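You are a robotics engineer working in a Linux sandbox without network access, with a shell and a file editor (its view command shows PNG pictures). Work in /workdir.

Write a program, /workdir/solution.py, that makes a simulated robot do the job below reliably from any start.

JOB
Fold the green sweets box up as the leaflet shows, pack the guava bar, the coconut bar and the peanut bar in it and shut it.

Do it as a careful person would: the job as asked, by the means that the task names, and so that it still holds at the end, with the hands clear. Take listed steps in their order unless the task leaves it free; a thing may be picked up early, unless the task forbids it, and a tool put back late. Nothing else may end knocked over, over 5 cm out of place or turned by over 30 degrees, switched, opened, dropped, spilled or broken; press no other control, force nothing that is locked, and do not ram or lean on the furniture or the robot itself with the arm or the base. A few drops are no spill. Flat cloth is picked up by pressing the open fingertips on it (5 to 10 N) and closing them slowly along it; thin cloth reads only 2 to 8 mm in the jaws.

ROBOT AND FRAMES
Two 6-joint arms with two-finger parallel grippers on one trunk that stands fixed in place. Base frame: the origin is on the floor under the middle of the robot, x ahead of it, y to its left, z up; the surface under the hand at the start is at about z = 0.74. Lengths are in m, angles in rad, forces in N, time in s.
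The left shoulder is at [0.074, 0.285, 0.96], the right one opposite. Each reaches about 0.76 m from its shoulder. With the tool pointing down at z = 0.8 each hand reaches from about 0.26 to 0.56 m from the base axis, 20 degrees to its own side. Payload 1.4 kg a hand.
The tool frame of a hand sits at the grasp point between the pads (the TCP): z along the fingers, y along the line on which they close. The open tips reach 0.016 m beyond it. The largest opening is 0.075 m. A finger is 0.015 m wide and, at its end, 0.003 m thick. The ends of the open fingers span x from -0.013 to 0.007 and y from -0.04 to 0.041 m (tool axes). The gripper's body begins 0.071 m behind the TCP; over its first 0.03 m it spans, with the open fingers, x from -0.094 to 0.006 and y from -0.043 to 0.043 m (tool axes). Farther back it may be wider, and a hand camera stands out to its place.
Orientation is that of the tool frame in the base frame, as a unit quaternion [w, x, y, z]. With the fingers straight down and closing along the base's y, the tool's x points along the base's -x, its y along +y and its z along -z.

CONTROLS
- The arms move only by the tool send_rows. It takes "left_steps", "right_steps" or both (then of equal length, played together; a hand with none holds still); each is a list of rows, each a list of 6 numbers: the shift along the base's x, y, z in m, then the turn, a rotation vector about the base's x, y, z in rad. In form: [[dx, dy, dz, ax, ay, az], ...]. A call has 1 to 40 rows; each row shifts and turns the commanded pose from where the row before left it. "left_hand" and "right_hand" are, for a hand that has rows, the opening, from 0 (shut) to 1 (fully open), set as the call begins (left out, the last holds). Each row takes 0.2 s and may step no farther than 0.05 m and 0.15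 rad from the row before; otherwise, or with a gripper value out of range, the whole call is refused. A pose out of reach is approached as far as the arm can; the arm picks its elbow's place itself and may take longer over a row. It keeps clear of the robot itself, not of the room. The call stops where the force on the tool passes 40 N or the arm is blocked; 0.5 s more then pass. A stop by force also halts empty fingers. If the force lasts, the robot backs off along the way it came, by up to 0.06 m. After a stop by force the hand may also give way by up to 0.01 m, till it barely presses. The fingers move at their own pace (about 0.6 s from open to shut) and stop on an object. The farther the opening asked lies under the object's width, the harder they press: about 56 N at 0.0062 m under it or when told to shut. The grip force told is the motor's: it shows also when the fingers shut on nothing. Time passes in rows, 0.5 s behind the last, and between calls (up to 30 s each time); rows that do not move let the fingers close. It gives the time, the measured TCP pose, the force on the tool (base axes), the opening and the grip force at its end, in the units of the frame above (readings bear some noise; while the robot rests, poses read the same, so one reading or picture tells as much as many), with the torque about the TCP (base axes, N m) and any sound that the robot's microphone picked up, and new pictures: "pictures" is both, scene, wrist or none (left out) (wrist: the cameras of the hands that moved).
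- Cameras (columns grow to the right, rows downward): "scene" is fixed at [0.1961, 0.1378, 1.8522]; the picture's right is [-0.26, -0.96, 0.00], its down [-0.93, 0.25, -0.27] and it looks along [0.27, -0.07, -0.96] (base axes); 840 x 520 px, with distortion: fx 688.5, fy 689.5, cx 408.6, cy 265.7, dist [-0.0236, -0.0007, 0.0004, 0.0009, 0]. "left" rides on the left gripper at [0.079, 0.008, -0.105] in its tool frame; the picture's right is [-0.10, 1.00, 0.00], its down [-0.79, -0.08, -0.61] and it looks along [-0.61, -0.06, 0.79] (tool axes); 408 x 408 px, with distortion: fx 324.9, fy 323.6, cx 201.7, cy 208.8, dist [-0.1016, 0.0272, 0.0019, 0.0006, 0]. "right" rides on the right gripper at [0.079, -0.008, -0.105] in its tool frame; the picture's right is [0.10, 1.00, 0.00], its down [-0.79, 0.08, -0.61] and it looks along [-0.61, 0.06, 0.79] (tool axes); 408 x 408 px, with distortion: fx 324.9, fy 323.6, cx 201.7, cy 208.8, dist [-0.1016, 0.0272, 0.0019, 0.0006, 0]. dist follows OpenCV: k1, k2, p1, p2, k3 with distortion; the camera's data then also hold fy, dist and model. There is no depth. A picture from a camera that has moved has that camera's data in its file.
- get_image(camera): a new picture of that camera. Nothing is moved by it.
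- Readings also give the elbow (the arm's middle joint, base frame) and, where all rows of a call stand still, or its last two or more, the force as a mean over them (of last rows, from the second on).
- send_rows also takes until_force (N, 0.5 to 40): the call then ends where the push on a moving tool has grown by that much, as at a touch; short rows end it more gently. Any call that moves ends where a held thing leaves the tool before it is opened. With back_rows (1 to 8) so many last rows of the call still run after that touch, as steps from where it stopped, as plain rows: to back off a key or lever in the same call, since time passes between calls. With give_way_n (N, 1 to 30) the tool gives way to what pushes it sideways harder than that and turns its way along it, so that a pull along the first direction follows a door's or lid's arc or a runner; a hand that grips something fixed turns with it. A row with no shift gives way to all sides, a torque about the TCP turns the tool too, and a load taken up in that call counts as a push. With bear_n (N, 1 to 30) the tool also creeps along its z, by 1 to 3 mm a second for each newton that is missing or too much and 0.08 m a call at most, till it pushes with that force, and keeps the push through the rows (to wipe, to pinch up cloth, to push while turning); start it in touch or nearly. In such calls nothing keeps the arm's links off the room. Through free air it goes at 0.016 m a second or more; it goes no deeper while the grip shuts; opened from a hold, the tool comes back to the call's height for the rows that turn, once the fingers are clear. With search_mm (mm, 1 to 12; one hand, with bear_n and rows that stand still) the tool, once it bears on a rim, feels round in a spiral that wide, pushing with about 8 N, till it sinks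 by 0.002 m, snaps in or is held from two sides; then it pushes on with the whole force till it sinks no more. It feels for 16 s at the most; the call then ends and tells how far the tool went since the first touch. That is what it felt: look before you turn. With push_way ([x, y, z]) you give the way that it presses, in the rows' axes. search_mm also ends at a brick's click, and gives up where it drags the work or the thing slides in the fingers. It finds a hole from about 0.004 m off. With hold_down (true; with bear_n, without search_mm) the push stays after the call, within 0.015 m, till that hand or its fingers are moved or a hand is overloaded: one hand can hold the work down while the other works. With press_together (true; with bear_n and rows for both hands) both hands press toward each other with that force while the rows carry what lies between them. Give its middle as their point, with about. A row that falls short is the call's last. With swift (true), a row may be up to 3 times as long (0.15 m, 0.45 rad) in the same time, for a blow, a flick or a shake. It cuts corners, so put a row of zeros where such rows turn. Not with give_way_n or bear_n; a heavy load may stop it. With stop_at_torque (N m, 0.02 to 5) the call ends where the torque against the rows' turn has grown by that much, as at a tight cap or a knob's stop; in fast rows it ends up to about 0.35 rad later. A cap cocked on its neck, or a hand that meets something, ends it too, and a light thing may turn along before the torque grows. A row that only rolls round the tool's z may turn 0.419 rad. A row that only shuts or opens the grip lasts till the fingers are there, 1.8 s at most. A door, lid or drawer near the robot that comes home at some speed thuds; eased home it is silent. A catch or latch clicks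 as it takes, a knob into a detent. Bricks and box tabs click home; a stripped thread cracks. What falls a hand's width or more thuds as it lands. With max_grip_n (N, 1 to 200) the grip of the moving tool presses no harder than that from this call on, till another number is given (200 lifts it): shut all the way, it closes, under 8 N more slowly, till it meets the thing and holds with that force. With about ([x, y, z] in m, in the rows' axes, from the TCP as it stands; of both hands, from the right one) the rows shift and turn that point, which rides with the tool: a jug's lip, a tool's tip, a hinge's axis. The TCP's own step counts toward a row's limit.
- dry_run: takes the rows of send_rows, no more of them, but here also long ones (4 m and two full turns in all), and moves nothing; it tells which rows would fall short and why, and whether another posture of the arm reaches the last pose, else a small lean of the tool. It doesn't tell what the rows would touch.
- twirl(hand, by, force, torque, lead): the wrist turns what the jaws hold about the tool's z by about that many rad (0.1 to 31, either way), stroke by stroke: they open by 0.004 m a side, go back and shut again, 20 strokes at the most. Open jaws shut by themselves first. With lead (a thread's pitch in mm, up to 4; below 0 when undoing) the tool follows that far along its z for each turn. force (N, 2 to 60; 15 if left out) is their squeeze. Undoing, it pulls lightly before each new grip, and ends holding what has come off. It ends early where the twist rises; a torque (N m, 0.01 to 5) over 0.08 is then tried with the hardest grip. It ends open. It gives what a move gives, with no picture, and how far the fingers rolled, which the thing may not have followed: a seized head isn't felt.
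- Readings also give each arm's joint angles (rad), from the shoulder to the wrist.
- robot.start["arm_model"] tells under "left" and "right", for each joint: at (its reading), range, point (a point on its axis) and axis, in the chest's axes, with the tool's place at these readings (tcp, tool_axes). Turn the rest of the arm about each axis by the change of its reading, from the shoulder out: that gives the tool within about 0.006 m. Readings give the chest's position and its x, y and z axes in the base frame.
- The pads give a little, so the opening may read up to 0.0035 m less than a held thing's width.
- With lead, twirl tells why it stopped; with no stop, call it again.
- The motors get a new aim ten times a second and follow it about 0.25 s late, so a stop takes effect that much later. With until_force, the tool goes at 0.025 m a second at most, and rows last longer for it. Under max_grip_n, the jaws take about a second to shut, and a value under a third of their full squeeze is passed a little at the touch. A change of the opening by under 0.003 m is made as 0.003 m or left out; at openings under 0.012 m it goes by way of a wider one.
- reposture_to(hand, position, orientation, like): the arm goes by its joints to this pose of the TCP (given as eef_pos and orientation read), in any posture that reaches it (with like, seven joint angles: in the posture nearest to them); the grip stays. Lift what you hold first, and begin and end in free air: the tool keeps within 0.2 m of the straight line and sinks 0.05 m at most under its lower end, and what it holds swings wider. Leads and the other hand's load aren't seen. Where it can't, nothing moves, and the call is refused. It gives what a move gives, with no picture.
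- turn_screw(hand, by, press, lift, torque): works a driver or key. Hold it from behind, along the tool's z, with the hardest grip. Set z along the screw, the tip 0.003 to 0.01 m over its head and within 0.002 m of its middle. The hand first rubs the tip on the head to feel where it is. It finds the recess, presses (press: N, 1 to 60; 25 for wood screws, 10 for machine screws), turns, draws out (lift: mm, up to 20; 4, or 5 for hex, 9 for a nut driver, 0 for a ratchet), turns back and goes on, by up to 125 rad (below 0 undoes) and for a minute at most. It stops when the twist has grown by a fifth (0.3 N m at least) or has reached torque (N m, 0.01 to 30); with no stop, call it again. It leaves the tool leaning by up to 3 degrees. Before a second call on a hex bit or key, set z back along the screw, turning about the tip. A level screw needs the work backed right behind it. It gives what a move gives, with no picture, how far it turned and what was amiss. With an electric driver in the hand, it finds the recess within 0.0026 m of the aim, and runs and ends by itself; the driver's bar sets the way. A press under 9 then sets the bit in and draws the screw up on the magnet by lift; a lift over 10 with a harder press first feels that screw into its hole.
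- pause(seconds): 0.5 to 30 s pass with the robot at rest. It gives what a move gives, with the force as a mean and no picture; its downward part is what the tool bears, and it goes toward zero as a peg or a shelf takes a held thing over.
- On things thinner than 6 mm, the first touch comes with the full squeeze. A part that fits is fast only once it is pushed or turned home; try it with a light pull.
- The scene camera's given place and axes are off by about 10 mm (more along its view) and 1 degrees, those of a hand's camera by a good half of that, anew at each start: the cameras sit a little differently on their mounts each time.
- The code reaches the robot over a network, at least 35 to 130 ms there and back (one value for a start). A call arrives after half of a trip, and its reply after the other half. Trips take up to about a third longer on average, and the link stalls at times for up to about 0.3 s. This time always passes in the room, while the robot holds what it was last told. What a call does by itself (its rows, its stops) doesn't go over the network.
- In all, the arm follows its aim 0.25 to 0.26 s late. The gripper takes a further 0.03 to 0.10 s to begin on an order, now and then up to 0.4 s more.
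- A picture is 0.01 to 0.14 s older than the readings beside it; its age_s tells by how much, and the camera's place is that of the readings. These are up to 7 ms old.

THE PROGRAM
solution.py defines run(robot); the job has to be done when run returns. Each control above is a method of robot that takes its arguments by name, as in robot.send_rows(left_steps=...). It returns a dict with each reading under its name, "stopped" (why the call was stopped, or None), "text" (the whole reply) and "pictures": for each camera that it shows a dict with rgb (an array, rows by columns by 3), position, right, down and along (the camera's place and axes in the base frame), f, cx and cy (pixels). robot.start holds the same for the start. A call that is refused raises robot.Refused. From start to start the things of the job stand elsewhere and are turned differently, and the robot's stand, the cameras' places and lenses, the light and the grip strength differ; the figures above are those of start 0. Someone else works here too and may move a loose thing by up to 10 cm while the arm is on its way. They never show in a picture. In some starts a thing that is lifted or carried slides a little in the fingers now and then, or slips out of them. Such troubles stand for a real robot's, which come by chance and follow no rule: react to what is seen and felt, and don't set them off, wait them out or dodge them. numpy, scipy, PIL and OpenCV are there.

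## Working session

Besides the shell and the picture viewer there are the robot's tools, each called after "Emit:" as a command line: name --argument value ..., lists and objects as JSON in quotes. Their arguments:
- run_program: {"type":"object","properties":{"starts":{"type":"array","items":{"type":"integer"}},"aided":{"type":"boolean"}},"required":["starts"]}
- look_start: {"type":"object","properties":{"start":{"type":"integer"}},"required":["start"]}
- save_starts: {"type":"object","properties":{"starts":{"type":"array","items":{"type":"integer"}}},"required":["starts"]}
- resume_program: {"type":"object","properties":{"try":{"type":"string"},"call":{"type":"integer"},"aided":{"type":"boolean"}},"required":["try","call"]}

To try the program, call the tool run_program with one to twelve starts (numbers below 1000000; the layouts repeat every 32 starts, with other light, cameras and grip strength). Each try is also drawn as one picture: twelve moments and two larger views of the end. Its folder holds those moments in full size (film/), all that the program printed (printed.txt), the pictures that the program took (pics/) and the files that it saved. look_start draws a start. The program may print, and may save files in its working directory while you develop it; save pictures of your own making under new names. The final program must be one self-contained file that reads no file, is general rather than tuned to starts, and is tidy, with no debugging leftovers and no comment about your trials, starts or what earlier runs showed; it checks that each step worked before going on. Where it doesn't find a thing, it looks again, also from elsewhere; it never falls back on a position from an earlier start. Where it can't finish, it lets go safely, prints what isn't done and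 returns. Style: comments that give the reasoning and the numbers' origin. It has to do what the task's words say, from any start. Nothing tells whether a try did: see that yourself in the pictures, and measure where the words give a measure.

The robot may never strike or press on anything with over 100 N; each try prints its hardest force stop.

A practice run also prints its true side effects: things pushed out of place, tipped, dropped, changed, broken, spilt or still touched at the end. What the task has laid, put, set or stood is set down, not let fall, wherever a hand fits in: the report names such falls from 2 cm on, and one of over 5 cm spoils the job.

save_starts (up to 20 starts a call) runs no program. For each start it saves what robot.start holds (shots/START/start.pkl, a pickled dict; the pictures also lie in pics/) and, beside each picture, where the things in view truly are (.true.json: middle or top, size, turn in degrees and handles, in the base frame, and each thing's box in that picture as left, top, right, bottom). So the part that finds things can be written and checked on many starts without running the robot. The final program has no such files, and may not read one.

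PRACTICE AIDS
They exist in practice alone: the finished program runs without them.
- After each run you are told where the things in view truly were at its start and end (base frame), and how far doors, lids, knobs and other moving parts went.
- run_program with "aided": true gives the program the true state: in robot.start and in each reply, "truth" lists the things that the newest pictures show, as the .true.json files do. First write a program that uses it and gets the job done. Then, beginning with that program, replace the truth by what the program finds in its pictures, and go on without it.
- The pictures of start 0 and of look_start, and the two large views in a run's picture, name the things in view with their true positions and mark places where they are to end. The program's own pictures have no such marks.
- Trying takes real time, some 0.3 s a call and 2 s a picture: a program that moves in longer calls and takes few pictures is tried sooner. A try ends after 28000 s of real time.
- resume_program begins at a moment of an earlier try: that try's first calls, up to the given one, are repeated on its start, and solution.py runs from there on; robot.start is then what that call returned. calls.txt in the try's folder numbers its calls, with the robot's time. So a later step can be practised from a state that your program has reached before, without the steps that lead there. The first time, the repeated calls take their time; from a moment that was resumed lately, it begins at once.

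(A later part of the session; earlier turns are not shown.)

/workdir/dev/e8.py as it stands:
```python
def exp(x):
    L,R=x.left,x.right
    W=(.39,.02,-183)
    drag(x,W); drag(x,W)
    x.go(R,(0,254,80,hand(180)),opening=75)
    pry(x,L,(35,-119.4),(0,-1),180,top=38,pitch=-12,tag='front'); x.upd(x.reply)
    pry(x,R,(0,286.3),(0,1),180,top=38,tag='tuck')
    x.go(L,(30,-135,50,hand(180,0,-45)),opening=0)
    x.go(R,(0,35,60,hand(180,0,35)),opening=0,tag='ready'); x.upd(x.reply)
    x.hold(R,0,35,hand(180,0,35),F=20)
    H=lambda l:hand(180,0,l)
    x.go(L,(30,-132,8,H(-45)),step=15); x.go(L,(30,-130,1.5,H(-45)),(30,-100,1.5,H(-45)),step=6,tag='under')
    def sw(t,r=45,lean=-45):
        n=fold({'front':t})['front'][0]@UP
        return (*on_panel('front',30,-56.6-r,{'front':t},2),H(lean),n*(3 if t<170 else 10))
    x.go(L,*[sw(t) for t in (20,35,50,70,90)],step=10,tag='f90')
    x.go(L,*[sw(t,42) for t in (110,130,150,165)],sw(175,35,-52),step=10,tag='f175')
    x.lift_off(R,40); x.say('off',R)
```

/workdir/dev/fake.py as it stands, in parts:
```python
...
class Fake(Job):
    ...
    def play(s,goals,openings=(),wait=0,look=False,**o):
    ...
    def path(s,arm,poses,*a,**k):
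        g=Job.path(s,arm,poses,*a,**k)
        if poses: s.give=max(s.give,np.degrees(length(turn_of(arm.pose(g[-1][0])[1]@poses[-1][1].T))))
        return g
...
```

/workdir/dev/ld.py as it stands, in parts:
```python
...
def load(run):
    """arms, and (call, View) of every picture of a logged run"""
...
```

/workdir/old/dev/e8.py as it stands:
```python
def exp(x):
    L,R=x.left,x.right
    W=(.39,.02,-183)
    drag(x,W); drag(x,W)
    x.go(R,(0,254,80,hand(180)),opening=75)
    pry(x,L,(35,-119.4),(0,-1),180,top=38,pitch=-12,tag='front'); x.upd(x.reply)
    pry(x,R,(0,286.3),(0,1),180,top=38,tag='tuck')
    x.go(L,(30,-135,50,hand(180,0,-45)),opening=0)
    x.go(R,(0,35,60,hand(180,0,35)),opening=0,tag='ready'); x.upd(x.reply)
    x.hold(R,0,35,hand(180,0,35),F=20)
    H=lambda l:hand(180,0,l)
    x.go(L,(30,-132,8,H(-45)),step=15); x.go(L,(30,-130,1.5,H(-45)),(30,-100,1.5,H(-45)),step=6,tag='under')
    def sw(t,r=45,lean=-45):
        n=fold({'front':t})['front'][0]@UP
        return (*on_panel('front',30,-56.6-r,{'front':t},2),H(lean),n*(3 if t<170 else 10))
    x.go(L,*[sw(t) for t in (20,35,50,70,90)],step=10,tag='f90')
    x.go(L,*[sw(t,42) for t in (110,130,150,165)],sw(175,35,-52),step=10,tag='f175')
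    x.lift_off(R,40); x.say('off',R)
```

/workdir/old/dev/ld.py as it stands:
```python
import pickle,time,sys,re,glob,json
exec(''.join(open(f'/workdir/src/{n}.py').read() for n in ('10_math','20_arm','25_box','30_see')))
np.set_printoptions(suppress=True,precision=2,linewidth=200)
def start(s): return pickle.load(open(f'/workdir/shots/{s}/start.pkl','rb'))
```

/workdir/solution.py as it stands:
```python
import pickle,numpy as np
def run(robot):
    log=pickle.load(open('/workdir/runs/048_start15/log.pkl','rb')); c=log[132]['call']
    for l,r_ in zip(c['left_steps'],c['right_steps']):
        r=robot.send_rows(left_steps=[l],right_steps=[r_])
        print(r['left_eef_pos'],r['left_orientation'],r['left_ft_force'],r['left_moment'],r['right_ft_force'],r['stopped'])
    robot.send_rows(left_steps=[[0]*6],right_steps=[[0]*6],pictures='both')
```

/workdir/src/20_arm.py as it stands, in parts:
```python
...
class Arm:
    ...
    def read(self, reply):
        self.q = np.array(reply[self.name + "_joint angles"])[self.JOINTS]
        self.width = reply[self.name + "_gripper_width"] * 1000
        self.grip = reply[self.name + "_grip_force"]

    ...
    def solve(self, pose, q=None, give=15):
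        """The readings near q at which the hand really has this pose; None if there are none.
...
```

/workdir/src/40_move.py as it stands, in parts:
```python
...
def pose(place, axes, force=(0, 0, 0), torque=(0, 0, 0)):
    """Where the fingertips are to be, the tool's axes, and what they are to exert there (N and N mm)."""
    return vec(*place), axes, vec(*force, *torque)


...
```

```bash
cd /workdir; ls runs | tail -12; cat runs/048_start15/printed.txt; python dev/tr.py 048 88 135; grep -n "def \|^class " dev/xp.py; ls dev
```

```text
039_start15
040_start15
041_start15
042_start15
043_start15
044_start15
045_start15
046_start33
046_start46
047_start15
048_start15
049_start15
cal 12 t34 box 467,-17,-159 d(9,2,1) |  | true  10
12 bars g(432,256,-54)d(3,1) c(476,-352,6)d(11,-1) p(532,244,-72)d(-4,8)
W [ 390.   20. -183.]
28 parked coconut g(432,256,-54)d(3,1) c(400,-439,0)d(14,-2) p(532,244,-72)d(-4,8)
46 parked guava g(382,321,1)d(3,3) c(400,-439,0)d(14,-2) p(532,244,-72)d(-4,8)
63 parked peanut g(382,321,1)d(3,3) c(400,-439,0)d(14,-2) p(377,426,1)d(-1,4)
lay the blank crosswis 67 t140 box 395,17,-176 d(10,2,1) |  | true 
lay the blank crosswis 71 t150 box 390,19,179 d(9,2,1) |  | true 
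76 bars g(380,320,0)d(1,2) c(400,-436,0)d(14,1) p(376,428,0)d(-2,6)
cal 88 t212 box 389,17,179 d(8,0,1) |  | true  10
100 STOP ['stopped in row 16 (left hand): the force on the tool passed its limit at 40 N (the readings are from after the stop); the commanded pose is now the measured one']
Trouble on the way to lift the front's edge: a hand was stopped on its way.
lift the front's edge 106 t250 box 388,15,179 d(8,1,0) | F15 | true F16
lift the tuck's edge 121 t281 box 387,13,179 d(8,0,1) | F15 T19 | true F16 T19
132 STOP ['stopped in row 7 (left hand): the force on the tool passed its limit at 40 N (the readings are from after the stop); the commanded pose is now the measured one']
Trouble on the way to raise the walls: a hand was stopped on its way.
Stopped: the box is not to be seen. Not done: raise the front and back walls; fold the side walls; pack the bars; shut the box.
calls 144 t 334.4
88 R -77,253,130 g -77,254,124 F -2,1,0 w75  box 381,17,178 z2 t0
89 L 36,-86,33 g 35,-87,31 F -0,-2,2 w74  box 381,17,178 z2 t0
90 L 37,-88,31 g 35,-87,31 F 3,-1,-0 w74  box 381,17,178 z2 t0
91 L 32,-85,33 g 35,-87,31 F 3,-2,1 w74  box 381,17,178 z2 t0
92 L 33,-86,32 g 35,-87,31 F -1,1,0 w74  box 381,17,178 z2 t0
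93 L 37,-88,30 g 35,-87,31 F -0,1,0 w74  box 381,17,178 z2 t0
94 L 38,-88,7 g 35,-87,7 F -0,-0,0 w74  box 381,17,178 z2 t0
95 L 37,-88,5 g 35,-87,7 F 1,-2,1 w74  box 381,17,178 z2 t0
96 L 34,-86,7 g 35,-87,7 F 1,1,-1 w74  box 381,17,178 z2 t0
97 L 34,-86,7 g 35,-87,7 F 1,-0,0 w74  box 381,17,178 z2 t0
98 L 38,-89,-1 g 35,-87,0 F -1,2,28 w74  box 381,17,178 z1 t0
99 L 38,-90,-1 g 35,-87,0 F 0,1,28 w71  box 381,18,178 z1 t0
100 L 34,-83,31 g 35,-79,25 F -1,1,0 w59 F16 box 381,16,178 z2 t0
101 R -76,250,129 g -76,251,124 F -1,-0,0 w75 F16 box 381,16,178 z2 t0
102 R -55,266,180 g -57,268,178 F -1,-1,-2 w75 F16 box 381,16,178 z2 t0
103 L 32,-82,32 g 34,-83,31 F -0,2,2 w73 F16 box 380,15,178 z2 t0
104 L 43,-45,74 g 44,-54,83 F 0,-2,-2 w73 F16 box 380,14,179 z2 t0
105 L 54,-19,125 g 53,-25,134 F -2,2,-0 w73 F16 box 380,14,179 z2 t0
106 L 92,-158,185 g 93,-168,190 F -2,1,0 w73 R 90,171,191 g 87,172,190 F -0,-1,0 w75 F16 box 380,14,179 z2 t0
107 R -2,253,32 g 0,254,31 F -0,1,0 w75 F16 box 380,14,179 z2 t0
108 R 0,253,31 g 0,254,31 F -1,0,1 w75 F16 box 380,14,179 z2 t0
109 R 3,255,31 g 0,254,31 F 2,1,-1 w75 F16 box 380,14,179 z2 t0
110 R -4,253,33 g 0,254,31 F 3,1,-0 w75 F16 box 380,14,179 z2 t0
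111 R -0,254,31 g 0,254,31 F -1,-1,0 w75 F16 box 380,14,179 z2 t0
112 R 2,254,8 g 0,254,7 F 1,-0,1 w75 F16 box 380,14,179 z2 t0
113 R 1,254,7 g 0,254,7 F 1,-0,1 w75 F16 box 380,14,179 z2 t0
114 R 1,254,7 g 0,254,7 F 2,1,1 w75 F16 box 380,14,179 z2 t0
115 R -3,253,8 g 0,254,7 F 2,1,1 w75 F16 box 380,14,179 z2 t0
116 R -5,256,1 g 0,254,0 F 1,-1,29 w74 F16 box 380,14,179 z2 t0
117 R -5,256,1 g 0,254,0 F 1,1,30 w69 F16 box 380,11,179 z2 t0
118 R -6,243,22 g -0,246,25 F 2,2,26 w60 F16 T48 box 380,12,179 z2 t0
119 R -6,248,28 g -0,246,25 F 0,2,14 w74 F16 T19 box 380,12,179 z2 t0
120 R -2,251,66 g -0,254,63 F -3,-1,-1 w75 F16 T19 box 379,13,178 z2 t0
121 L 94,-161,184 g 93,-168,190 F 1,0,0 w73 R 86,167,195 g 87,171,190 F -1,-1,2 w75 F16 T19 box 379,13,178 z2 t0
122 R -0,32,30 g 0,35,28 F -0,-0,2 w0 F16 T19 box 379,13,178 z2 t0
123 R 1,33,28 g 0,35,28 F -1,0,-1 w0 F16 T19 box 379,13,178 z2 t0
124 R 0,34,27 g 0,35,28 F 1,-0,-0 w0 F16 T19 box 379,13,178 z2 t0
125 R 1,36,26 g 0,35,28 F 1,0,-0 w0 F16 T19 box 379,13,178 z2 t0
126 R -1,36,27 g 0,35,28 F -1,0,-0 w0 F16 T19 box 379,13,178 z2 t0
127 R -4,38,1 g -0,35,1 F 0,0,22 w0 F16 T19 box 379,13,178 z1 t0
128 L 30,-127,43 g 30,-135,50 F -1,-1,1 w0 F16 T19 box 379,13,178 z1 t0
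129 L 32,-128,40 g 30,-135,50 F -1,-1,0 w0 F16 T19 box 379,13,178 z1 t0
130 L 30,-134,50 g 30,-135,50 F 0,-1,-0 w0 F16 T19 box 379,13,178 z1 t0
131 L 29,-131,7 g 30,-132,8 F -1,-0,1 w0 F16 T19 box 379,13,178 z1 t0
132 L 26,-120,4 g 30,-100,1 F 1,0,-1 w0 F16 T19 box 379,13,178 z1 t0
133 R -4,27,10 g -1,29,7 F 1,-1,1 w14 F16 T19 box 380,11,178 z1 t0
134 R 1,62,55 g -1,57,60 F -3,-0,-1 w14 F16 T19 box 379,11,179 z1 t0
135 R -1,91,107 g -1,85,113 F 0,-0,-1 w14 F16 T19 box 379,11,179 z1 t0
7:def seen(t):
11:def angles(r): return {SHORT[t['name'][17:]]:t['now'] for t in r.get('truth',[]) if 'now' in t}
13:class X(Rig):
14:    def __init__(s,robot):
25:    def take(s,r):
27:    def upd(s,r):
30:    def P(s,x,y,z,R,F=(0,0,0)): 
32:    def loc(s,p): return rot_z(s.box[2]).T@(p-vec(s.box[0],s.box[1],TABLE))/MM
33:    def say(s,tag,a=None,upd=False):
39:    def save(s): pickle.dump(s.log,open('log.pkl','wb'))
40:def tool(yaw=0,pitch=0,roll=0):
43:def run(robot):
47:def say(s,tag,a=None,upd=False):
58:def both(s,l,r,step=.005,**k):
63:def hand(body,lx=0,ly=0): return turn(np.radians([-ly,lx,0]))@rot_z(body)@DOWN
64:def mir(Rm): return np.diag([-1.,1,1])@Rm@np.diag([1.,-1,1])
65:def go(s,a,*ps,step=35,tag=None,opening=None,**k):
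70:def hold(s,a,X_,Y,H,F=18,z=3):
72:def lift_off(s,a,up=25):
75:def flat_lift(x,a,hinge,out,Lw,H,tmax,N=9,tag='lift'):
78:    def at(t,N=N,down=0,gap=0,dz=0):
89:def two(s,ls,rs,step=5,tag=None,ramp=4,**k):
96:def pry(x,a,edge,out,body,top=40,pitch=0,F=28,grip=14,tag='pry'):
100:    def at(t,dz=0,F=0,share=.75):
110:def drag(x,to,N=7,mu=.45):
123:def side_of(x,s): return (x.right,x.left) if s>0 else (x.left,x.right)
124:def M(s,X_,Y,Z,H,F=(0,0,0)):
127:def look(x,tag,l=(-170,-90,190),r=(170,-90,190)):
132:def ear(x,s,name,U,top=158):
134:    def at(t,off=5,f=0,dz=0,r=38):
143:def pinch_front(x,s,F=14):
148:def unpinch(x,s):
151:def side_up(x,s):
155:    def at(o,t,i,lx,ly,off=2,r=49,f=1.2):
162:def grab(x,s):
166:def carry(x,s,to,z=46):
171:def side_lift(x,s):
173:    def at(O,t,i,lx,ly,d=20,f=1.2,dz=0):
183:def ear_pose(s,b=90,e=72,lean=-45,up=0,F=0):
187:def roll(x,s):
189:    def rl(t,i,xo,lx,f=3,r=43):
204:def side_raise(x,s,holder):
206:    def at(O,t,i,lx,ly,d=20,f=1.2,dz=0):
217:def pack(x,name,level,bars):
227:def side_keys(s):
229:    def at(O,t,i,lx,ly,w=0,r=None,f=1.2,d=25):
239:def side(x,s,holder):
255:def wing_keys(s,h=52):
256:    def at(w,W,r=40,off=3,f=0,lid=0,yaw=0):
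260:    def sq(W,dx=40,lid=-2):
263:def vee(lid,T,W,beta,r=36,lx=22,off=1):
267:def lidtip(lid,W,beta,d=36,lx=22,off=1,f=0):
270:def wing(x,s,W=58,end=13):
281:def front_pinch(x,s,X_=10,F=12):
285:def front_unpinch(x,s,X_=10):
289:def shut(x,s=1):
291:    def v(l,T,W,b,r=38,f=0,dz=0):
302:    def t(l,W,b,f=2): return M(s,*lidtip(l,W,b,f=f))
ba0.py
base.py
bk.py
build.sh
cal0.py
cal1.py
col0.py
dry.py
e1.py
e10.py
e11.py
e12.py
e13.py
e14.py
e15.py
e16.py
e17.py
e18.py
e19.py
e2.py
e20.py
e3.py
e4.py
e5.py
e6.py
e7.py
e8.py
e9.py
fake.py
fit0.py
fr0.py
g1.py
g2.py
g3.py
g4.py
g5.py
g6.py
g7.py
g8.py
geo.py
hand.py
hooks.py
kin.py
lay.py
ld.py
mini.py
mk.sh
mont.py
real.py
rect0.py
st0.py
st1.py
t1.py
t2.py
t3.py
t4.py
t5.py
t6.py
tcal.py
tip0.py
tip1.py
top.py
tr.py
trunk.py
ts.py
wrap.py
x1.py
xp.py
```

View /workdir/start0/pics/000_scene.png

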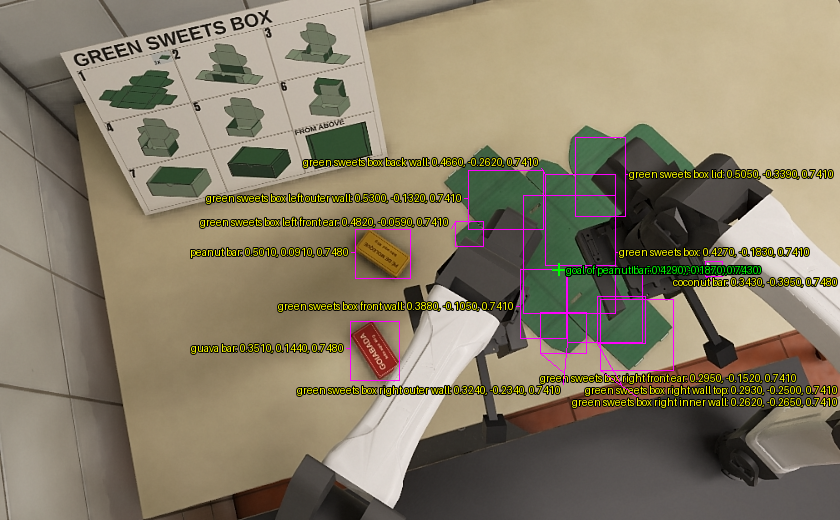

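```bash
cd /workdir; sed -n 58,122p dev/xp.py; grep -l "pry(" dev/e*.py; cat dev/e12.py | head -60
```

```text
def both(s,l,r,step=.005,**k):
    g={s.left:s.path(s.left,l,step),s.right:s.path(s.right,r,step)}
    return s.play(g,**k)
X.both=both

def hand(body,lx=0,ly=0): return turn(np.radians([-ly,lx,0]))@rot_z(body)@DOWN
def mir(Rm): return np.diag([-1.,1,1])@Rm@np.diag([1.,-1,1])
def go(s,a,*ps,step=35,tag=None,opening=None,**k):
    ok=s.move(a,*[s.P(*p) for p in ps],step=step*MM,opening=None if opening is None else opening*MM,pictures=k.pop('pictures','wrist' if tag else None),**k)
    if tag: s.say(tag,a)
    return ok
X.go=go
def hold(s,a,X_,Y,H,F=18,z=3):
    s.go(a,(X_,Y,z+25,H)); s.go(a,(X_,Y,z-2,H),(X_,Y,z-2,H,(0,0,-F)),step=6); a.held=(X_,Y,z-2,H,F)
def lift_off(s,a,up=25):
    X_,Y,z,H,F=a.held; s.go(a,(X_,Y,z,H),(X_,Y,z+up,H),step=10,ramp=6)
X.hold=hold; X.lift_off=lift_off
def flat_lift(x,a,hinge,out,Lw,H,tmax,N=9,tag='lift'):
    o=x.left if a is x.right else x.right
    hinge,out=vec(*hinge,0),vec(*out,0)
    def at(t,N=N,down=0,gap=0,dz=0):
        c,s=np.cos(np.radians(t)),np.sin(np.radians(t)); d=out*c+UP*s
        return x.P(*(hinge+d*Lw+out*(2+gap)+UP*dz),H,-N*d-down*UP)
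    x.move(a,at(0,0,0,4,25)); x.move(a,at(0,0,0,3,4),at(0,0,3,3,0),step=.005)
    hp=o.held
    g={o:x.path(o,[x.P(*hp[:4],out*N*.5-hp[4]*UP)],.005,.5),a:x.path(a,[at(0,N,3)],.005,.8)}
    x.play(g); x.say(tag+' pre',a)
    x.move(a,*[at(t,N,max(0,3-t/4)) for t in [1,2,3,4.5,6,8,10,12,15,*range(18,tmax+1,4)]],step=.04,pictures='wrist'); x.say(tag+' up',a)
    g={o:x.path(o,[x.P(*hp[:4],-hp[4]*UP)],.005),a:x.path(a,[at(tmax,0),at(tmax,0,0,25,5)],.02)}
    x.play(g,pictures='wrist'); x.say(tag+' off',a)
X.flat_lift=flat_lift
def two(s,ls,rs,step=5,tag=None,ramp=4,**k):
    g={s.left:s.path(s.left,[s.P(*p) for p in ls],step*MM,ramp) or [(s.left.goal,s.left.push)],s.right:s.path(s.right,[s.P(*p) for p in rs],step*MM,ramp) or [(s.right.goal,s.right.push)]}
    ok=s.play(g,pictures='wrist' if tag else None,**k)
    if tag: s.say(tag,s.left); print('    R',s.loc(s.right.pose()[0]).round(),'g',s.loc(s.right.pose(s.right.goal)[0]).round())
    return ok
X.two=two

def pry(x,a,edge,out,body,top=40,pitch=0,F=28,grip=14,tag='pry'):
    edge,out=vec(*edge,0),vec(*out,0); ax=cross(out,UP)
    heel=edge-out*70+UP*3
    H0=turn(out*np.radians(pitch))@hand(body)
    def at(t,dz=0,F=0,share=.75):
        T=turn(ax*np.radians(t)); p=heel+T@out*37.5+UP*dz
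        f=-F*UP; return (*p,T@H0,np.r_[f,cross(-(T@out)*.0375*(2*share-1),f)])
    x.go(a,at(-2.3,30),opening=75)
    x.go(a,at(-2.3,6),step=8); x.settle(a)
    x.go(a,at(-2.3,-1),at(-2.3,-1,F),step=6)
    x.go(a,at(-2.3,-1,F),opening=60,max_grip_n=grip,wait=7); w=a.width
    x.go(a,at(-2.3,-1,F,1),at(5,-1,F,1.1),*[at(t,-1,F,1.1) for t in np.linspace(5,top,4)[1:]],step=5,tag=tag+' top'); print('   w',w,a.width)
    x.go(a,at(top,-1,F*.5,1),opening=75,max_grip_n=200,wait=1)
    x.go(a,at(top,0),at(top*.7,15),at(0,60),step=15,ramp=7,tag=tag+' off')
def drag(x,to,N=7,mu=.45):
    L,R=x.left,x.right; b0=x.box.copy(); d=vec(*to)-b0; d[2]=wrap(d[2])
    u=rot_z(-(b0[2]+d[2]/2))@vec(0,1,0)
    n=max(2,int(np.ceil((np.linalg.norm(d[:2])+abs(d[2])*.002)/.012)))
    poses={}
    for a in x.arms:
        loc=vec(0,.025,.002)+u*.105*a.side; H=rot_x(-20*a.side)@rot_z(-10*a.side)@DOWN
        pts=[vec(*(b0+d*t)[:2],TABLE)+rot_z(b0[2]+d[2]*t)@loc for t in np.linspace(0,1,n+1)]
        fs=[unit(g)*mu*N-N*UP for g in np.gradient(np.array(pts),axis=0)]
        poses[a]=([(pts[0]+UP*.03,H)],[(pts[0],H),(pts[0],H,-N*UP)],[(p,H,f) for p,f in zip(pts,fs)]+[(pts[-1],H,fs[-1]),(pts[-1],H,-N*UP)],[(pts[-1],H),(pts[-1]+UP*.06,H)])
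    for i,step in enumerate((.035,.006,.02,.02)):
        x.play({a:x.path(a,poses[a][i],step) for a in x.arms},{a:0 for a in x.arms},pictures='wrist' if i==3 else None)
    x.upd(x.reply); print(x.n,'drag',np.round(x.box*[1000,1000,1]),'want',to)
dev/e11.py
dev/e7.py
dev/e8.py
import re
def exp(x):
    R=x.right; p0,R0=R.chain(R.q)[:2]
    x.box=vec(.47,-.035,-90); out=[]
    for y in (182,60):
      for z in (-60,0,60):
        for name,H in (('90,0,0',hand(90,0,0)),('90,0,-15',hand(90,0,-15)),('90,0,-28',hand(90,0,-28)),('90,45,-10',hand(90,45,-10)),('90,45,-25',hand(90,45,-25)),('60,0,-25',hand(60,0,-25)),('180,0,-30',hand(180,0,-30)),('180,0,-50',hand(180,0,-50))):
            p,Rm,_=x.P(y,0,z,H); p=p-Rm@TIP; d=vec(.12,-.03,-.1)
            rows=[np.r_[d,0,0,0].tolist(),np.r_[p-p0-d,turn_of(Rm@R0.T)].tolist(),[-.3,0,0,0,0,0]]
            t=x.robot.dry_run(right_steps=rows)['text']
            m=re.search(r'\(row (\d): ([^;]*); short by ([\d.]+) m',t)
            out.append((y,z,name,m.groups() if m else t))
    open('out.txt','w').write('\n'.join(map(str,out)))
```

```bash
cd /workdir; cat runs/049_start15/printed.txt | cut -c1-250; tail -30 solution.py | head -5; grep -n "def test\|def raise_walls" -A25 solution.py | sed -n 50,100p
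```

```text
[0.3549, 0.1507, 0.7496] [-0.008, 0.028, 0.928, -0.372] [-0.5, -0.3, 0.9] [-0.03, -0.02, -0.01] [-0.5, -0.4, 20.8] None
[0.3553, 0.1493, 0.7482] [-0.009, 0.027, 0.928, -0.372] [-0.2, 1.5, 2.2] [-0.03, -0.03, -0.01] [-1.1, -0.7, 21.0] None
[0.3565, 0.1468, 0.7485] [-0.009, 0.018, 0.929, -0.371] [1.1, 2.4, 2.5] [-0.02, 0.0, 0.04] [-1.1, 0.5, 21.9] None
[0.3569, 0.1383, 0.7483] [-0.007, 0.023, 0.929, -0.37] [-0.6, 2.2, 2.9] [-0.06, 0.03, -0.02] [-1.1, -1.5, 22.0] None
[0.3568, 0.1307, 0.7485] [-0.007, 0.026, 0.928, -0.371] [1.7, 1.1, 2.1] [0.0, 0.02, -0.03] [-1.3, -0.7, 21.8] None
[0.3571, 0.1295, 0.7486] [-0.007, 0.019, 0.929, -0.37] [2.0, 6.7, 4.0] [-0.1, -0.05, -0.01] [-1.4, -0.4, 21.3] None
[0.3569, 0.1288, 0.7485] [-0.009, 0.011, 0.929, -0.369] [2.7, 9.9, 6.0] [-0.05, -0.03, 0.01] [-1.0, 0.2, 21.7] None
import pickle,numpy as np
def run(robot):
    log=pickle.load(open('/workdir/runs/048_start15/log.pkl','rb')); c=log[132]['call']
    for l,r_ in zip(c['left_steps'],c['right_steps']):
        r=robot.send_rows(left_steps=[l],right_steps=[r_])
```

```bash
cd /workdir; grep -n "front" -i dev/e8.py dev/e9.py dev/e10.py | head -30; echo; cat dev/e9.py | head -50; ls runs/049_start15 runs/049_start15/film; cat runs/049_start15/calls.txt | tail -5
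```

```text
dev/e8.py:6:    pry(x,L,(35,-119.4),(0,-1),180,top=38,pitch=-12,tag='front'); x.upd(x.reply)
dev/e8.py:14:        n=fold({'front':t})['front'][0]@UP
dev/e8.py:15:        return (*on_panel('front',30,-56.6-r,{'front':t},2),H(lean),n*(3 if t<170 else 10))
dev/e10.py:12:        A={'front':t}; return (*on_panel('front',30,-56.6-r,A,2),H(-47),fold(A)['front'][0]@UP*f)
dev/e10.py:33:    U={'front':88,'back':88}
dev/e10.py:35:    ear(x,1,'front ear',U); ear(x,1,'back ear',U)

RESUME=('025_start15',38)
def exp(x):
    L,R=x.left,x.right
    H=lambda l:hand(180,0,l)
    x.go(R,(0,200,70,H(40)),(0,305,40,H(52)),tag='R'); x.upd(x.reply)
    x.go(R,(0,296,8,H(52)),step=15); x.go(R,(0,290,3,H(52)),(0,273,3,H(52)),step=4,tag='under')
    def tk(t,lid,tuck,lean=52):
        A={'back':t,'lid':lid,'tuck':tuck}; n=fold(A)['back'][0]@UP
        off=np.interp(t+lid+tuck,[19,60],[11,2])
        return (*on_panel('tuck',0,272,A,off),H(lean),n*1)
    def sw(t,r,lean,x_=0,f=None,lid=0):
        A={'back':t,'lid':lid}; n=fold(A)['back'][0]@UP
        return (*on_panel('lid' if r>63 else 'back',x_,56.6+r,A,2),H(lean),n*(f or 220/r))
    x.go(R,tk(3,3,20),tk(10,8,22),tk(20,12,22),step=10,tag='b20')
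    x.go(R,tk(30,14,22),tk(45,15,22),step=20,tag='b45')
    x.go(R,tk(60,15,22),tk(75,15,22),step=20,tag='b75')
    x.go(R,sw(80,160,52,lid=13),sw(85,100,52,lid=10),sw(90,50,50),step=15,tag='b90')
    x.go(R,sw(105,50,45),sw(120,50,40),sw(133,50,30,f=6),step=10,tag='b133')
    x.go(L,(30,-35,35,H(-52)),(30,-65,52,H(-55)),(30,-130,55,H(-55)),(30,-200,70,H(-45)),step=15,tag='Lout')
    x.go(R,sw(145,50,20,f=9),step=10,tag='b145')
    x.go(R,sw(155,50,15,f=13),step=10,tag='b155')
    x.go(R,sw(163,50,15,f=16),step=10,tag='b163')
    x.take(x.robot.pause(seconds=5))
    x.go(R,sw(150,55,25,f=1),sw(130,55,35,f=.1),sw(100,55,45,f=.1),sw(70,75,55,f=.1),step=15,tag='rel')
    x.go(L,(0,-160,200,hand(180,0,-20)),tag='look')
    x.take(x.robot.send_rows(left_steps=[[0]*6],pictures='both')); x.say('end')
runs/049_start15:
calls.txt
film
film.png
pics
printed.txt
solution.py

runs/049_start15/film:
00_0s.png
01_23s.png
02_54s.png
03_72s.png
04_88s.png
05_105s.png
06_130s.png
07_153s.png
08_187s.png
09_224s.png
10_284s.png
11_303s.png
135 299.8 s send_rows
136 300.5 s send_rows
137 301.3 s send_rows
138 302.1 s send_rows
139 302.9 s send_rows
```

```bash
cd /workdir; cat dev/e8.py; cat runs/025_start15/printed.txt | cut -c1-200 | tail -30; python - <<'E'
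exec(open('/workdir/dev/ld.py').read())
log,arms,V=load('048')
ims=[v.picture['rgb'][...,::-1] for i,v in V if i in (128,)]
print([i for i,v in V])
print(log[132]['text'][:1500])
E
```

```text
def exp(x):
    L,R=x.left,x.right
    W=(.39,.02,-183)
    drag(x,W); drag(x,W)
    x.go(R,(0,254,80,hand(180)),opening=75)
    pry(x,L,(35,-119.4),(0,-1),180,top=38,pitch=-12,tag='front'); x.upd(x.reply)
    pry(x,R,(0,286.3),(0,1),180,top=38,tag='tuck')
    x.go(L,(30,-135,50,hand(180,0,-45)),opening=0)
    x.go(R,(0,35,60,hand(180,0,35)),opening=0,tag='ready'); x.upd(x.reply)
    x.hold(R,0,35,hand(180,0,35),F=20)
    H=lambda l:hand(180,0,l)
    x.go(L,(30,-132,8,H(-45)),step=15); x.go(L,(30,-130,1.5,H(-45)),(30,-100,1.5,H(-45)),step=6,tag='under')
    def sw(t,r=45,lean=-45):
        n=fold({'front':t})['front'][0]@UP
        return (*on_panel('front',30,-56.6-r,{'front':t},2),H(lean),n*(3 if t<170 else 10))
    x.go(L,*[sw(t) for t in (20,35,50,70,90)],step=10,tag='f90')
    x.go(L,*[sw(t,42) for t in (110,130,150,165)],sw(175,35,-52),step=10,tag='f175')
    x.lift_off(R,40); x.say('off',R)
4 drag [ 394.   14. -173.] want (0.39, 0.02, -183)
8 drag [ 392.   18. -178.] want (0.39, 0.02, -183)
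17 front top 33,-75,21 g 35,-79,25 F 0,-2,27 F41 
   w 0.0698 0.0614
19 front off 34,-84,66 g 35,-87,63 F -2,2,-0 F16 
27 tuck top -2,243,19 g -0,246,25 F 0,2,26 F16 T47 BOX 0 2 -0 y0 t0
   w 0.07 0.0611
29 tuck off -3,253,65 g -0,254,63 F -1,0,-0 F16 T19 
31 ready -5,33,64 g 0,35,60 F 0,0,2 F16 
35 under 28,-105,0 g 30,-100,1 F -2,-7,3 F17 
36 f90 27,-63,46 g 30,-60,46 F 2,-5,-2 F82 
37 f175 27,-25,22 g 30,-22,8 F 1,-6,17 F144 LFE-18 RFE-18 
38 off -2,34,44 g 0,35,41 F 2,1,-1 F147 LFE-23 RFE-23 
[2, 2, 3, 3, 4, 4, 5, 5, 7, 8, 10, 11, 12, 13, 21, 28, 30, 38, 46, 47, 55, 63, 64, 64, 67, 67, 68, 68, 71, 71, 73, 73, 74, 74, 75, 75, 76, 76, 78, 79, 80, 81, 83, 84, 85, 86, 87, 88, 89, 106, 106, 107, 121, 121, 122, 128, 128, 139, 139, 141, 141, 142, 142, 143, 143, 144, 144]
t: 298.3
left_eef_pos: [0.3581, 0.1396, 0.7493]
left_orientation: [-0.007, 0.018, 0.928, -0.371]
left_ft_force: [-1.1, -0.4, -1.0]
left_moment: [-0.04, 0.0, 0.03]
left_gripper_width: 0.0
left_grip_force: 0.0
left_joint angles: [0.136, 0.756, 0.0, 2.03, 0.264, 0.813, 0.134]
left_elbow: [0.2592, 0.2731, 1.152]
right_eef_pos: [0.3843, -0.0339, 0.758]
right_orientation: [-0.027, 0.025, 0.949, 0.314]
right_ft_force: [0.9, -0.8, -0.2]
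right_moment: [0.09, -0.02, -0.02]
right_gripper_width: 0.0
right_grip_force: 40.6
right_joint angles: [0.417, 0.824, 0.0, 1.778, 0.286, 0.977, 0.546]
right_elbow: [0.2549, -0.2129, 1.1389]
left joints allow a turn about the tool's z of: [2.269, -1.92]
right joints allow a turn about the tool's z of: [1.571, -2.618]
chest position: [0.0002, -0.0001, 0.96]
chest axes: [[1.0, 0.0, 0.0], [0.0, 1.0, 0.0], [0.0, 0.0, 1.0]]
stops so far: 2, the hardest at 40 N
stopped in row 7 (left hand): the force on the tool passed its limit at 40 N (the readings are from after the stop); the commanded pose is now the measured one
```

View /workdir/runs/049_start15/film.png

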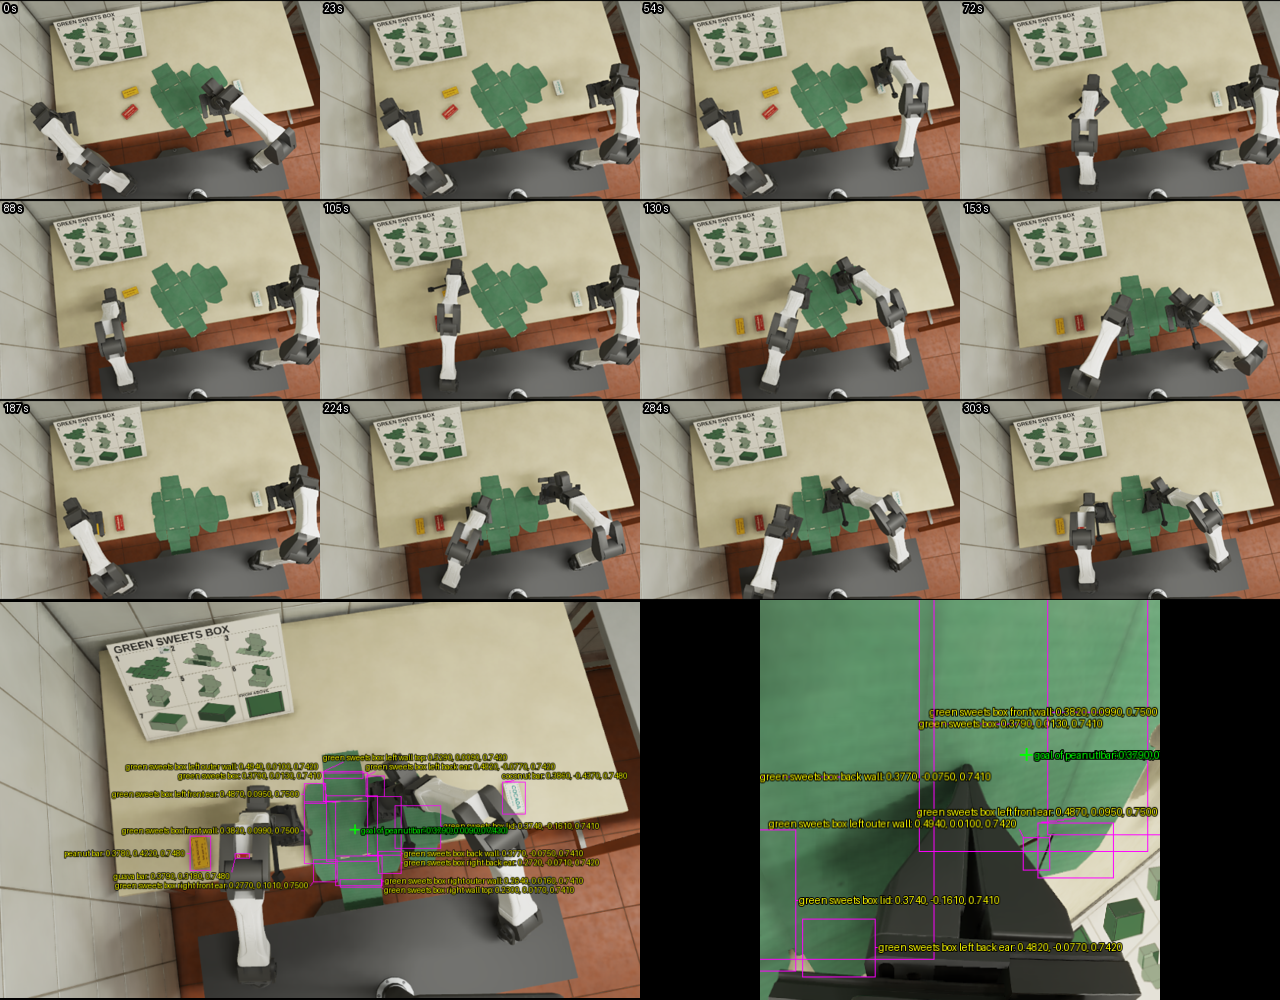

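```bash
cd /workdir; cat solution.py; wc runs/049_start15/printed.txt; python - <<'E'
import pickle,numpy as np
np.set_printoptions(suppress=True,precision=4,linewidth=200)
log=pickle.load(open('/workdir/runs/048_start15/log.pkl','rb'))
for n in (100,132):
    c=log[n]['call']; print(n,{k:v for k,v in c.items() if 'steps' not in k}); print(np.array(c['left_steps']))
    print(log[n-1]['t'],log[n]['t'],log[n]['stopped'])
E
```

```text
import pickle,numpy as np
def run(robot):
    log=pickle.load(open('/workdir/runs/048_start15/log.pkl','rb')); c=log[132]['call']
    for l,r_ in zip(c['left_steps'],c['right_steps']):
        r=robot.send_rows(left_steps=[l],right_steps=[r_])
        print(r['left_eef_pos'],r['left_orientation'],r['left_ft_force'],r['left_moment'],r['right_ft_force'],r['stopped'])
    robot.send_rows(left_steps=[[0]*6],right_steps=[[0]*6],pictures='both')
  7 119 817 runs/049_start15/printed.txt
100 {}
[[-0.0033  0.0114  0.0011  0.0556  0.0067 -0.0145]
 [ 0.0049 -0.0058  0.0039  0.0336 -0.0139 -0.0095]
 [ 0.0025 -0.0036  0.0018  0.0275 -0.0076 -0.0059]
 [ 0.0026 -0.0038  0.0015  0.0269 -0.0081 -0.0052]
 [ 0.0034 -0.0068  0.0009  0.0202 -0.0111 -0.0023]
 [ 0.0035 -0.007   0.0005  0.0195 -0.0117 -0.001 ]
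 [ 0.0035 -0.0072  0.0001  0.0189 -0.0121  0.0002]
 [ 0.0035 -0.0074 -0.0003  0.0184 -0.0125  0.0015]
 [ 0.0034 -0.0079 -0.0009  0.017  -0.0132  0.0028]
 [ 0.0033 -0.008  -0.0013  0.0169 -0.0135  0.004 ]
 [ 0.0032 -0.0079 -0.0017  0.0169 -0.0137  0.0053]
 [ 0.0031 -0.0078 -0.0021  0.0171 -0.014   0.0065]
 [ 0.0029 -0.0081 -0.0028  0.0165 -0.0146  0.0076]
 [ 0.0027 -0.0078 -0.0031  0.017  -0.0149  0.0087]
 [ 0.0026 -0.0074 -0.0035  0.0178 -0.0152  0.0098]
 [ 0.0024 -0.007  -0.0038  0.0187 -0.0155  0.0107]]
234.7 239.1 stopped in row 16 (left hand): the force on the tool passed its limit at 40 N (the readings are from after the stop); the commanded pose is now the measured one
132 {}
[[-0.0001 -0.001  -0.0033  0.0001  0.0001  0.0002]
 [ 0.     -0.001  -0.0033  0.0001 -0.0002  0.0002]
 [ 0.0004 -0.006   0.0004  0.0002 -0.0031  0.001 ]
 [ 0.0004 -0.006   0.0003  0.0001 -0.0028  0.001 ]
 [ 0.0003 -0.006   0.0001  0.0001 -0.0023  0.001 ]
 [ 0.0002 -0.006   0.      0.0001 -0.0019  0.001 ]
 [ 0.0001 -0.006  -0.0001  0.0002 -0.0014  0.001 ]]
296.4 298.3 stopped in row 7 (left hand): the force on the tool passed its limit at 40 N (the readings are from after the stop); the commanded pose is now the measured one
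```

```bash
cd /workdir; cat > /tmp/an.py <<'E'
import sys,glob,os
d=glob.glob('/workdir/runs/048*')[0]
src=open(d+'/solution.py').read(); g={}
exec(src,g); g['RESUME']=(os.path.basename(d),131); np=g['np']; g['print']=lambda *a,**k:None
Rig=g['Rig']; play=Rig.play; f=lambda v:' '.join('%4.0f'%u for u in v*1000)
def p2(s,goals,*a,**k):
    b={arm:(arm.q.copy(),arm.command.copy()) for arm in goals}
    r=play(s,goals,*a,**k); n=g['TAP'].n
    for arm in goals:
        if (89<=n<=97 or 107<=n<=115 or 122<=n<=126 or 14<=n<=20) : print(n,arm.name[0],'dc',f(arm.command-b[arm][1]),'|dq',f(arm.q-b[arm][0]),'|c-q',f(arm.command-arm.q),'|g-q',f(arm.goal-arm.q))
    return r
Rig.play=p2
g['run'](None)
E
python /tmp/an.py
```

```text
14 r dc   -6   59   44  -95    0   40 |dq   -5   57   30  -91    0   36 |c-q   -6   19    1   -3    5    9 |g-q   -2    5   -9    3   -4    1
15 r dc   -2    4  -17    6   -7    1 |dq   -4    2   -2    2    0    6 |c-q   -4   20  -14    2   -1    3 |g-q    2    3   -7    1   -4   -5
16 r dc    3    2  -13    3   -7  -10 |dq    2    3  -10    1   -5   -2 |c-q   -2   20  -17    3   -3   -5 |g-q   -0   -0    3    0    1   -3
17 r dc   -0   -1    5    1    2   -6 |dq    0    2    0    0    1   -5 |c-q   -3   17  -11    4   -2   -6 |g-q   -0   -2    3    0    0    2
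18 r dc    0   50   40  -81    0    0 |dq   -2   53   23  -71    0    0 |c-q   -1   13    5   -6   -2   -6 |g-q    2   -6    6   -4    0    2
19 r dc    0    0    0    0    0    0 |dq    2    0    0    0    2   -2 |c-q   -3   13    5   -6   -4   -4 |g-q   -0   -6    6   -4   -2    4
20 r dc    0  -77  -46   88    0   -0 |dq   -2  -51  -20   64   -2    0 |c-q   -1  -13  -21   18   -2   -4 |g-q    2   -4   -0    7    0    4
89 l dc  966  390  370 -926   77  955 |dq  962  367  356 -920   75  948 |c-q    2   13   -2    6    7    4 |g-q   -3   10  -11    9   -0   -3
90 l dc    3    3  -13    6    0    2 |dq    1   10   -6    7    0    0 |c-q    3    6  -10    5    8    5 |g-q   -2    3  -10    4    0   -1
91 l dc   -3    3  -18    7    0   -2 |dq    0    4  -19    5    2    0 |c-q    0    4   -9    7    6    3 |g-q   -2   -1    9   -1   -2   -1
92 l dc   -3   -1   16   -2   -4   -2 |dq   -1    0    4    0    0    0 |c-q   -2    3    4    5    2    1 |g-q   -1   -1    5   -1   -2   -1
93 l dc   -1   -1    9   -2   -4   -2 |dq    0    0   10   -2    0    0 |c-q   -3    2    3    6   -2   -1 |g-q   -1   -1   -5    1   -2   -1
94 l dc    0   64   26  -89    0    0 |dq    1   59   25  -82    0    2 |c-q   -4    6    4   -2   -2   -3 |g-q   -2    2   -8   -1   -2   -3
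95 l dc   -3    2  -14   -1   -4   -6 |dq   -1    5   -2   -1    0   -2 |c-q   -6    3   -8   -2   -5   -7 |g-q   -1   -3   -6    0   -2   -1
96 l dc   -1   -5  -10    0   -4   -2 |dq    0   -1   -5   -6   -2   -4 |c-q   -7   -1  -13    5   -7   -5 |g-q   -1   -2   -1    6    0    3
97 l dc   -1   -3   -1   11    0    5 |dq   -2    0   -2    2   -3    2 |c-q   -6   -4  -12   14   -4   -2 |g-q    1   -2    1    4    3    1
107 r dc -349  768 -254 -150   68  192 |dq -344  761 -270 -140   68  194 |c-q    3    5    3   11   16    1 |g-q    6    4   -4   12   10  -10
108 r dc   -3   -1    0   -0    0    4 |dq    0    0    7   -1    0    5 |c-q   -0    4   -4   12   16    0 |g-q    3    3  -11   13   10  -11
109 r dc    6    3  -19   22    8  -21 |dq    1    0   -2   13   11  -10 |c-q    4    7  -21   21   13  -10 |g-q    2    3   -9   -0   -1   -1
110 r dc    4    3  -15   -0   -2   -3 |dq    2    6  -23    4   -2    0 |c-q    6    4  -13   17   13  -13 |g-q    0   -3   14   -4    1   -1
111 r dc    0   -5   26   -7    2   -3 |dq    0   -2   14   -5    0    0 |c-q    7    1   -1   15   15  -16 |g-q    0   -1    0    1    1   -1
112 r dc   -0   59   25  -85    0    0 |dq    0   52   27  -77    0   -2 |c-q    7    8   -4    7   15  -14 |g-q    0    4   -6    1    1    1
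113 r dc    0    3  -12    2    1    1 |dq    2    2    0   -4    3    0 |c-q    5   10  -15   13   13  -12 |g-q   -2    2   -6    5   -2    1
114 r dc   -3    2  -12    9   -4    1 |dq   -2    0    0    2   -1    2 |c-q    4   11  -27   20   10  -13 |g-q    0    2   -6    3   -1   -1
115 r dc    0    2  -12    5   -2   -3 |dq    2    5  -16    5    0   -2 |c-q    2    8  -23   20    9  -14 |g-q   -2   -3   10   -2   -1    1
122 r dc  -45  901 -298 -525 -437  598 |dq  -35  872 -279 -541 -419  592 |c-q   -3   15  -17   23   -1   -9 |g-q   -3    4   -4   10    4   -9
123 r dc   -3    4  -19    8    1    1 |dq   -3   12  -11    6   -2    0 |c-q   -2    7  -24   25    1   -8 |g-q   -2   -4   -1    7    6   -8
124 r dc   -2   -7   -1   13   12  -15 |dq   -2    0    0    1    0   -2 |c-q   -2    0  -25   37   13  -21 |g-q   -0   -4   -1    6    6   -6
125 r dc   -0   -7   -1    5   12  -11 |dq    0    0   -1    9    9  -12 |c-q   -2   -6  -25   34   15  -21 |g-q   -0   -4    0   -3   -3    6
126 r dc   -0   -7    1   -5   -5   10 |dq   -2    0   -4    2   -2    2 |c-q    0  -13  -21   27   13  -12 |g-q    2   -4    4   -5   -1    4
```

```bash
cd /workdir; cat > /tmp/an.py <<'E'
import sys,glob,os
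d=glob.glob('/workdir/runs/048*')[0]
src=open(d+'/solution.py').read(); g={}
exec(src,g); g['RESUME']=(os.path.basename(d),89); np=g['np']; g['print']=lambda *a,**k:None
Job=g['Job']; al=Job.allows
def a2(s,arm,goal,h,opening=75,give=3):
    r=al(s,arm,goal,h,opening,give); n=g['TAP'].n
    if 76<=n<=88 and give==8:
        cam=goal[0]+goal[1]@arm.bracket[0]
        print(n,arm.name[0],goal[0].round(),g['hand_angles'](goal[1]).round(),'cam',cam.round(),'low %.0f'%g['too_low'](goal,h),'ik',arm.solve(goal[:2],give=give) is not None,r)
    return r
Job.allows=a2
fb=g['fit_box']
def f2(views,box,doubts,loose=30,hover=False,**k):
    r=fb(views,box,doubts,loose,hover,**k)
    if hover: print('sight',views[0].arm.name[0],views[0].arm.pose(views[0].q)[0].round(),r.seen,r.missing)
    return r
g['fit_box']=f2
g['run'](None)
E
python /tmp/an.py | awk '/sight/ || /True$/ || (NR%3==0)'
```

```text
sight l [249. 129. 253.] 208 49
sight r [ 251. -127.  258.] 196 70
sight l [250. 380. 253.] 39 13
sight r [ 249. -379.  252.] 70 19
sight l [381. 380. 253.] 51 18
sight r [ 380. -379.  253.] 118 17
sight l [380. 131. 254.] 167 9
sight r [ 378. -129.  254.] 189 55
sight l [421.  13. 155.] 172 27
sight l [406.   3. 151.] 144 23
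sight r [ 425. -126.  158.] 143 45
sight r [ 405. -119.  154.] 162 52
sight r [ 413. -194.  125.] 130 90
77 l [373.  86. 161.] [-0. -0. 10.] cam [293. 115. 279.] low 729 ik True False
77 l [401. 203. 161.] [-0. -0. 10.] cam [321. 231. 279.] low 729 ik True False
77 l [356.  76. 157.] [ 55. -10.  15.] cam [282.  47. 280.] low 855 ik True False
77 l [396. 189. 157.] [ 55. -10.  15.] cam [323. 160. 280.] low 731 ik True False
77 l [373. 147. 129.] [-60. -10.  28.] cam [323. 267. 196.] low 846 ik True False
77 l [428. 254. 129.] [-60. -10.  28.] cam [378. 374. 196.] low -122 ik True True
78 l [328.  86. 129.] [ -0. -30.  -0.] cam [198.  94. 195.] low 874 ik True False
78 l [392. 188. 129.] [ -0. -30.  -0.] cam [263. 195. 195.] low 813 ik True False
78 l [392. 191. 106.] [  0. -10.  45.] cam [295. 276. 173.] low 845 ik True False
78 l [471. 281. 106.] [  0. -10.  45.] cam [375. 366. 173.] low -77 ik True True
79 l [394. 148.  98.] [-90.  -0.  45.] cam [402. 290. 128.] low -89 ik True True
80 l [384. 118. 129.] [90. -0. 48.] cam [377. 156. 269.] low -103 ik True True
81 l [324.  88. 134.] [ 25. -15.  30.] cam [219. 119. 229.] low 889 ik True False
81 l [391. 187. 134.] [ 25. -15.  30.] cam [287. 219. 229.] low 784 ik True False
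81 l [328.  97. 130.] [-90. -25.  22.] cam [292. 216. 206.] low 889 ik True False
81 l [397. 196. 130.] [-90. -25.  22.] cam [360. 314. 206.] low 846 ik True False
81 l [315.  -9. 147.] [ 70. -22.  -0.] cam [238. -81. 247.] low 868 ik True False
81 l [360. 103. 147.] [ 70. -22.  -0.] cam [283.  30. 247.] low 868 ik True False
81 l [384.  31. 165.] [-30.   5.  -0.] cam [330.  77. 292.] low 713 ik True False
81 l [395. 150. 165.] [-30.   5.  -0.] cam [341. 197. 292.] low 712 ik True False
82 r [356. -95. 161.] [ -0.  -0. -10.] cam [ 275. -123.  278.] low 729 ik True False
82 r [ 402. -205.  161.] [ -0.  -0. -10.] cam [ 322. -234.  278.] low 729 ik True False
82 r [342. -81. 159.] [-55. -10. -15.] cam [268. -52. 280.] low 840 ik True False
82 r [ 395. -189.  159.] [-55. -10. -15.] cam [ 321. -160.  280.] low 729 ik True False
82 r [ 347. -168.  126.] [ 60. -10. -28.] cam [ 297. -287.  190.] low 874 ik True False
82 r [ 449. -230.  126.] [ 60. -10. -28.] cam [ 400. -349.  190.] low -119 ik True True
83 r [ 332. -125.  125.] [ -0. -30.  -0.] cam [ 203. -133.  189.] low 879 ik True False
83 r [ 413. -214.  125.] [ -0. -30.  -0.] cam [ 283. -222.  189.] low 825 ik True False
83 r [ 407. -202.  108.] [ -0. -10. -45.] cam [ 310. -287.  173.] low 843 ik True False
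83 r [ 484. -225.  108.] [ -0. -10. -45.] cam [ 386. -310.  173.] low -79 ik True True
84 r [ 389. -206.   92.] [ 90.  -0. -45.] cam [ 397. -348.  120.] low -87 ik True True
85 r [ 389. -165.  134.] [-90.  -0. -48.] cam [ 381. -201.  275.] low -109 ik True True
86 r [ 349. -158.  136.] [-25. -15. -30.] cam [ 244. -189.  230.] low 887 ik True False
86 r [ 442. -235.  136.] [-25. -15. -30.] cam [ 337. -266.  230.] low 782 ik True False
86 r [ 473. -260.  136.] [-25. -15. -30.] cam [ 368. -291.  230.] low -113 ik True True
87 r [ 359. -177.  124.] [ 90. -25. -22.] cam [ 324. -295.  199.] low 895 ik True False
87 r [ 463. -236.  124.] [ 90. -25. -22.] cam [ 428. -355.  199.] low -105 ik True True
88 r [ 353. -106.  147.] [-70. -22.  -0.] cam [276. -34. 246.] low 867 ik True False
88 r [ 407. -214.  147.] [-70. -22.  -0.] cam [ 329. -141.  246.] low 812 ik True False
88 r [ 392. -161.  165.] [30.  5. -0.] cam [ 337. -208.  291.] low 713 ik True False
88 r [ 417. -278.  165.] [30.  5. -0.] cam [ 362. -326.  291.] low 710 ik True False
sight l [249. 129. 259.] 199 56
sight r [ 249. -128.  259.] 218 81
sight l [248. 379. 256.] 55 23
sight r [ 249. -378.  256.] 58 25
sight l [377. 379. 255.] 35 19
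sight r [ 379. -375.  257.] 53 12
sight l [378. 129. 256.] 137 12
sight r [ 376. -128.  260.] 138 24
sight l [427. 252. 130.] 181 75
sight l [473. 280. 108.] 111 57
sight l [394. 147.  98.] 157 145
sight l [384. 117. 130.] 101 43
sight r [ 449. -228.  131.] 107 74
sight r [ 484. -223.  114.] 110 53
sight r [ 390. -205.   96.] 149 158
sight r [ 389. -165.  138.] 68 46
sight r [ 473. -258.  141.] 100 30
sight r [ 464. -235.  130.] 132 47
```

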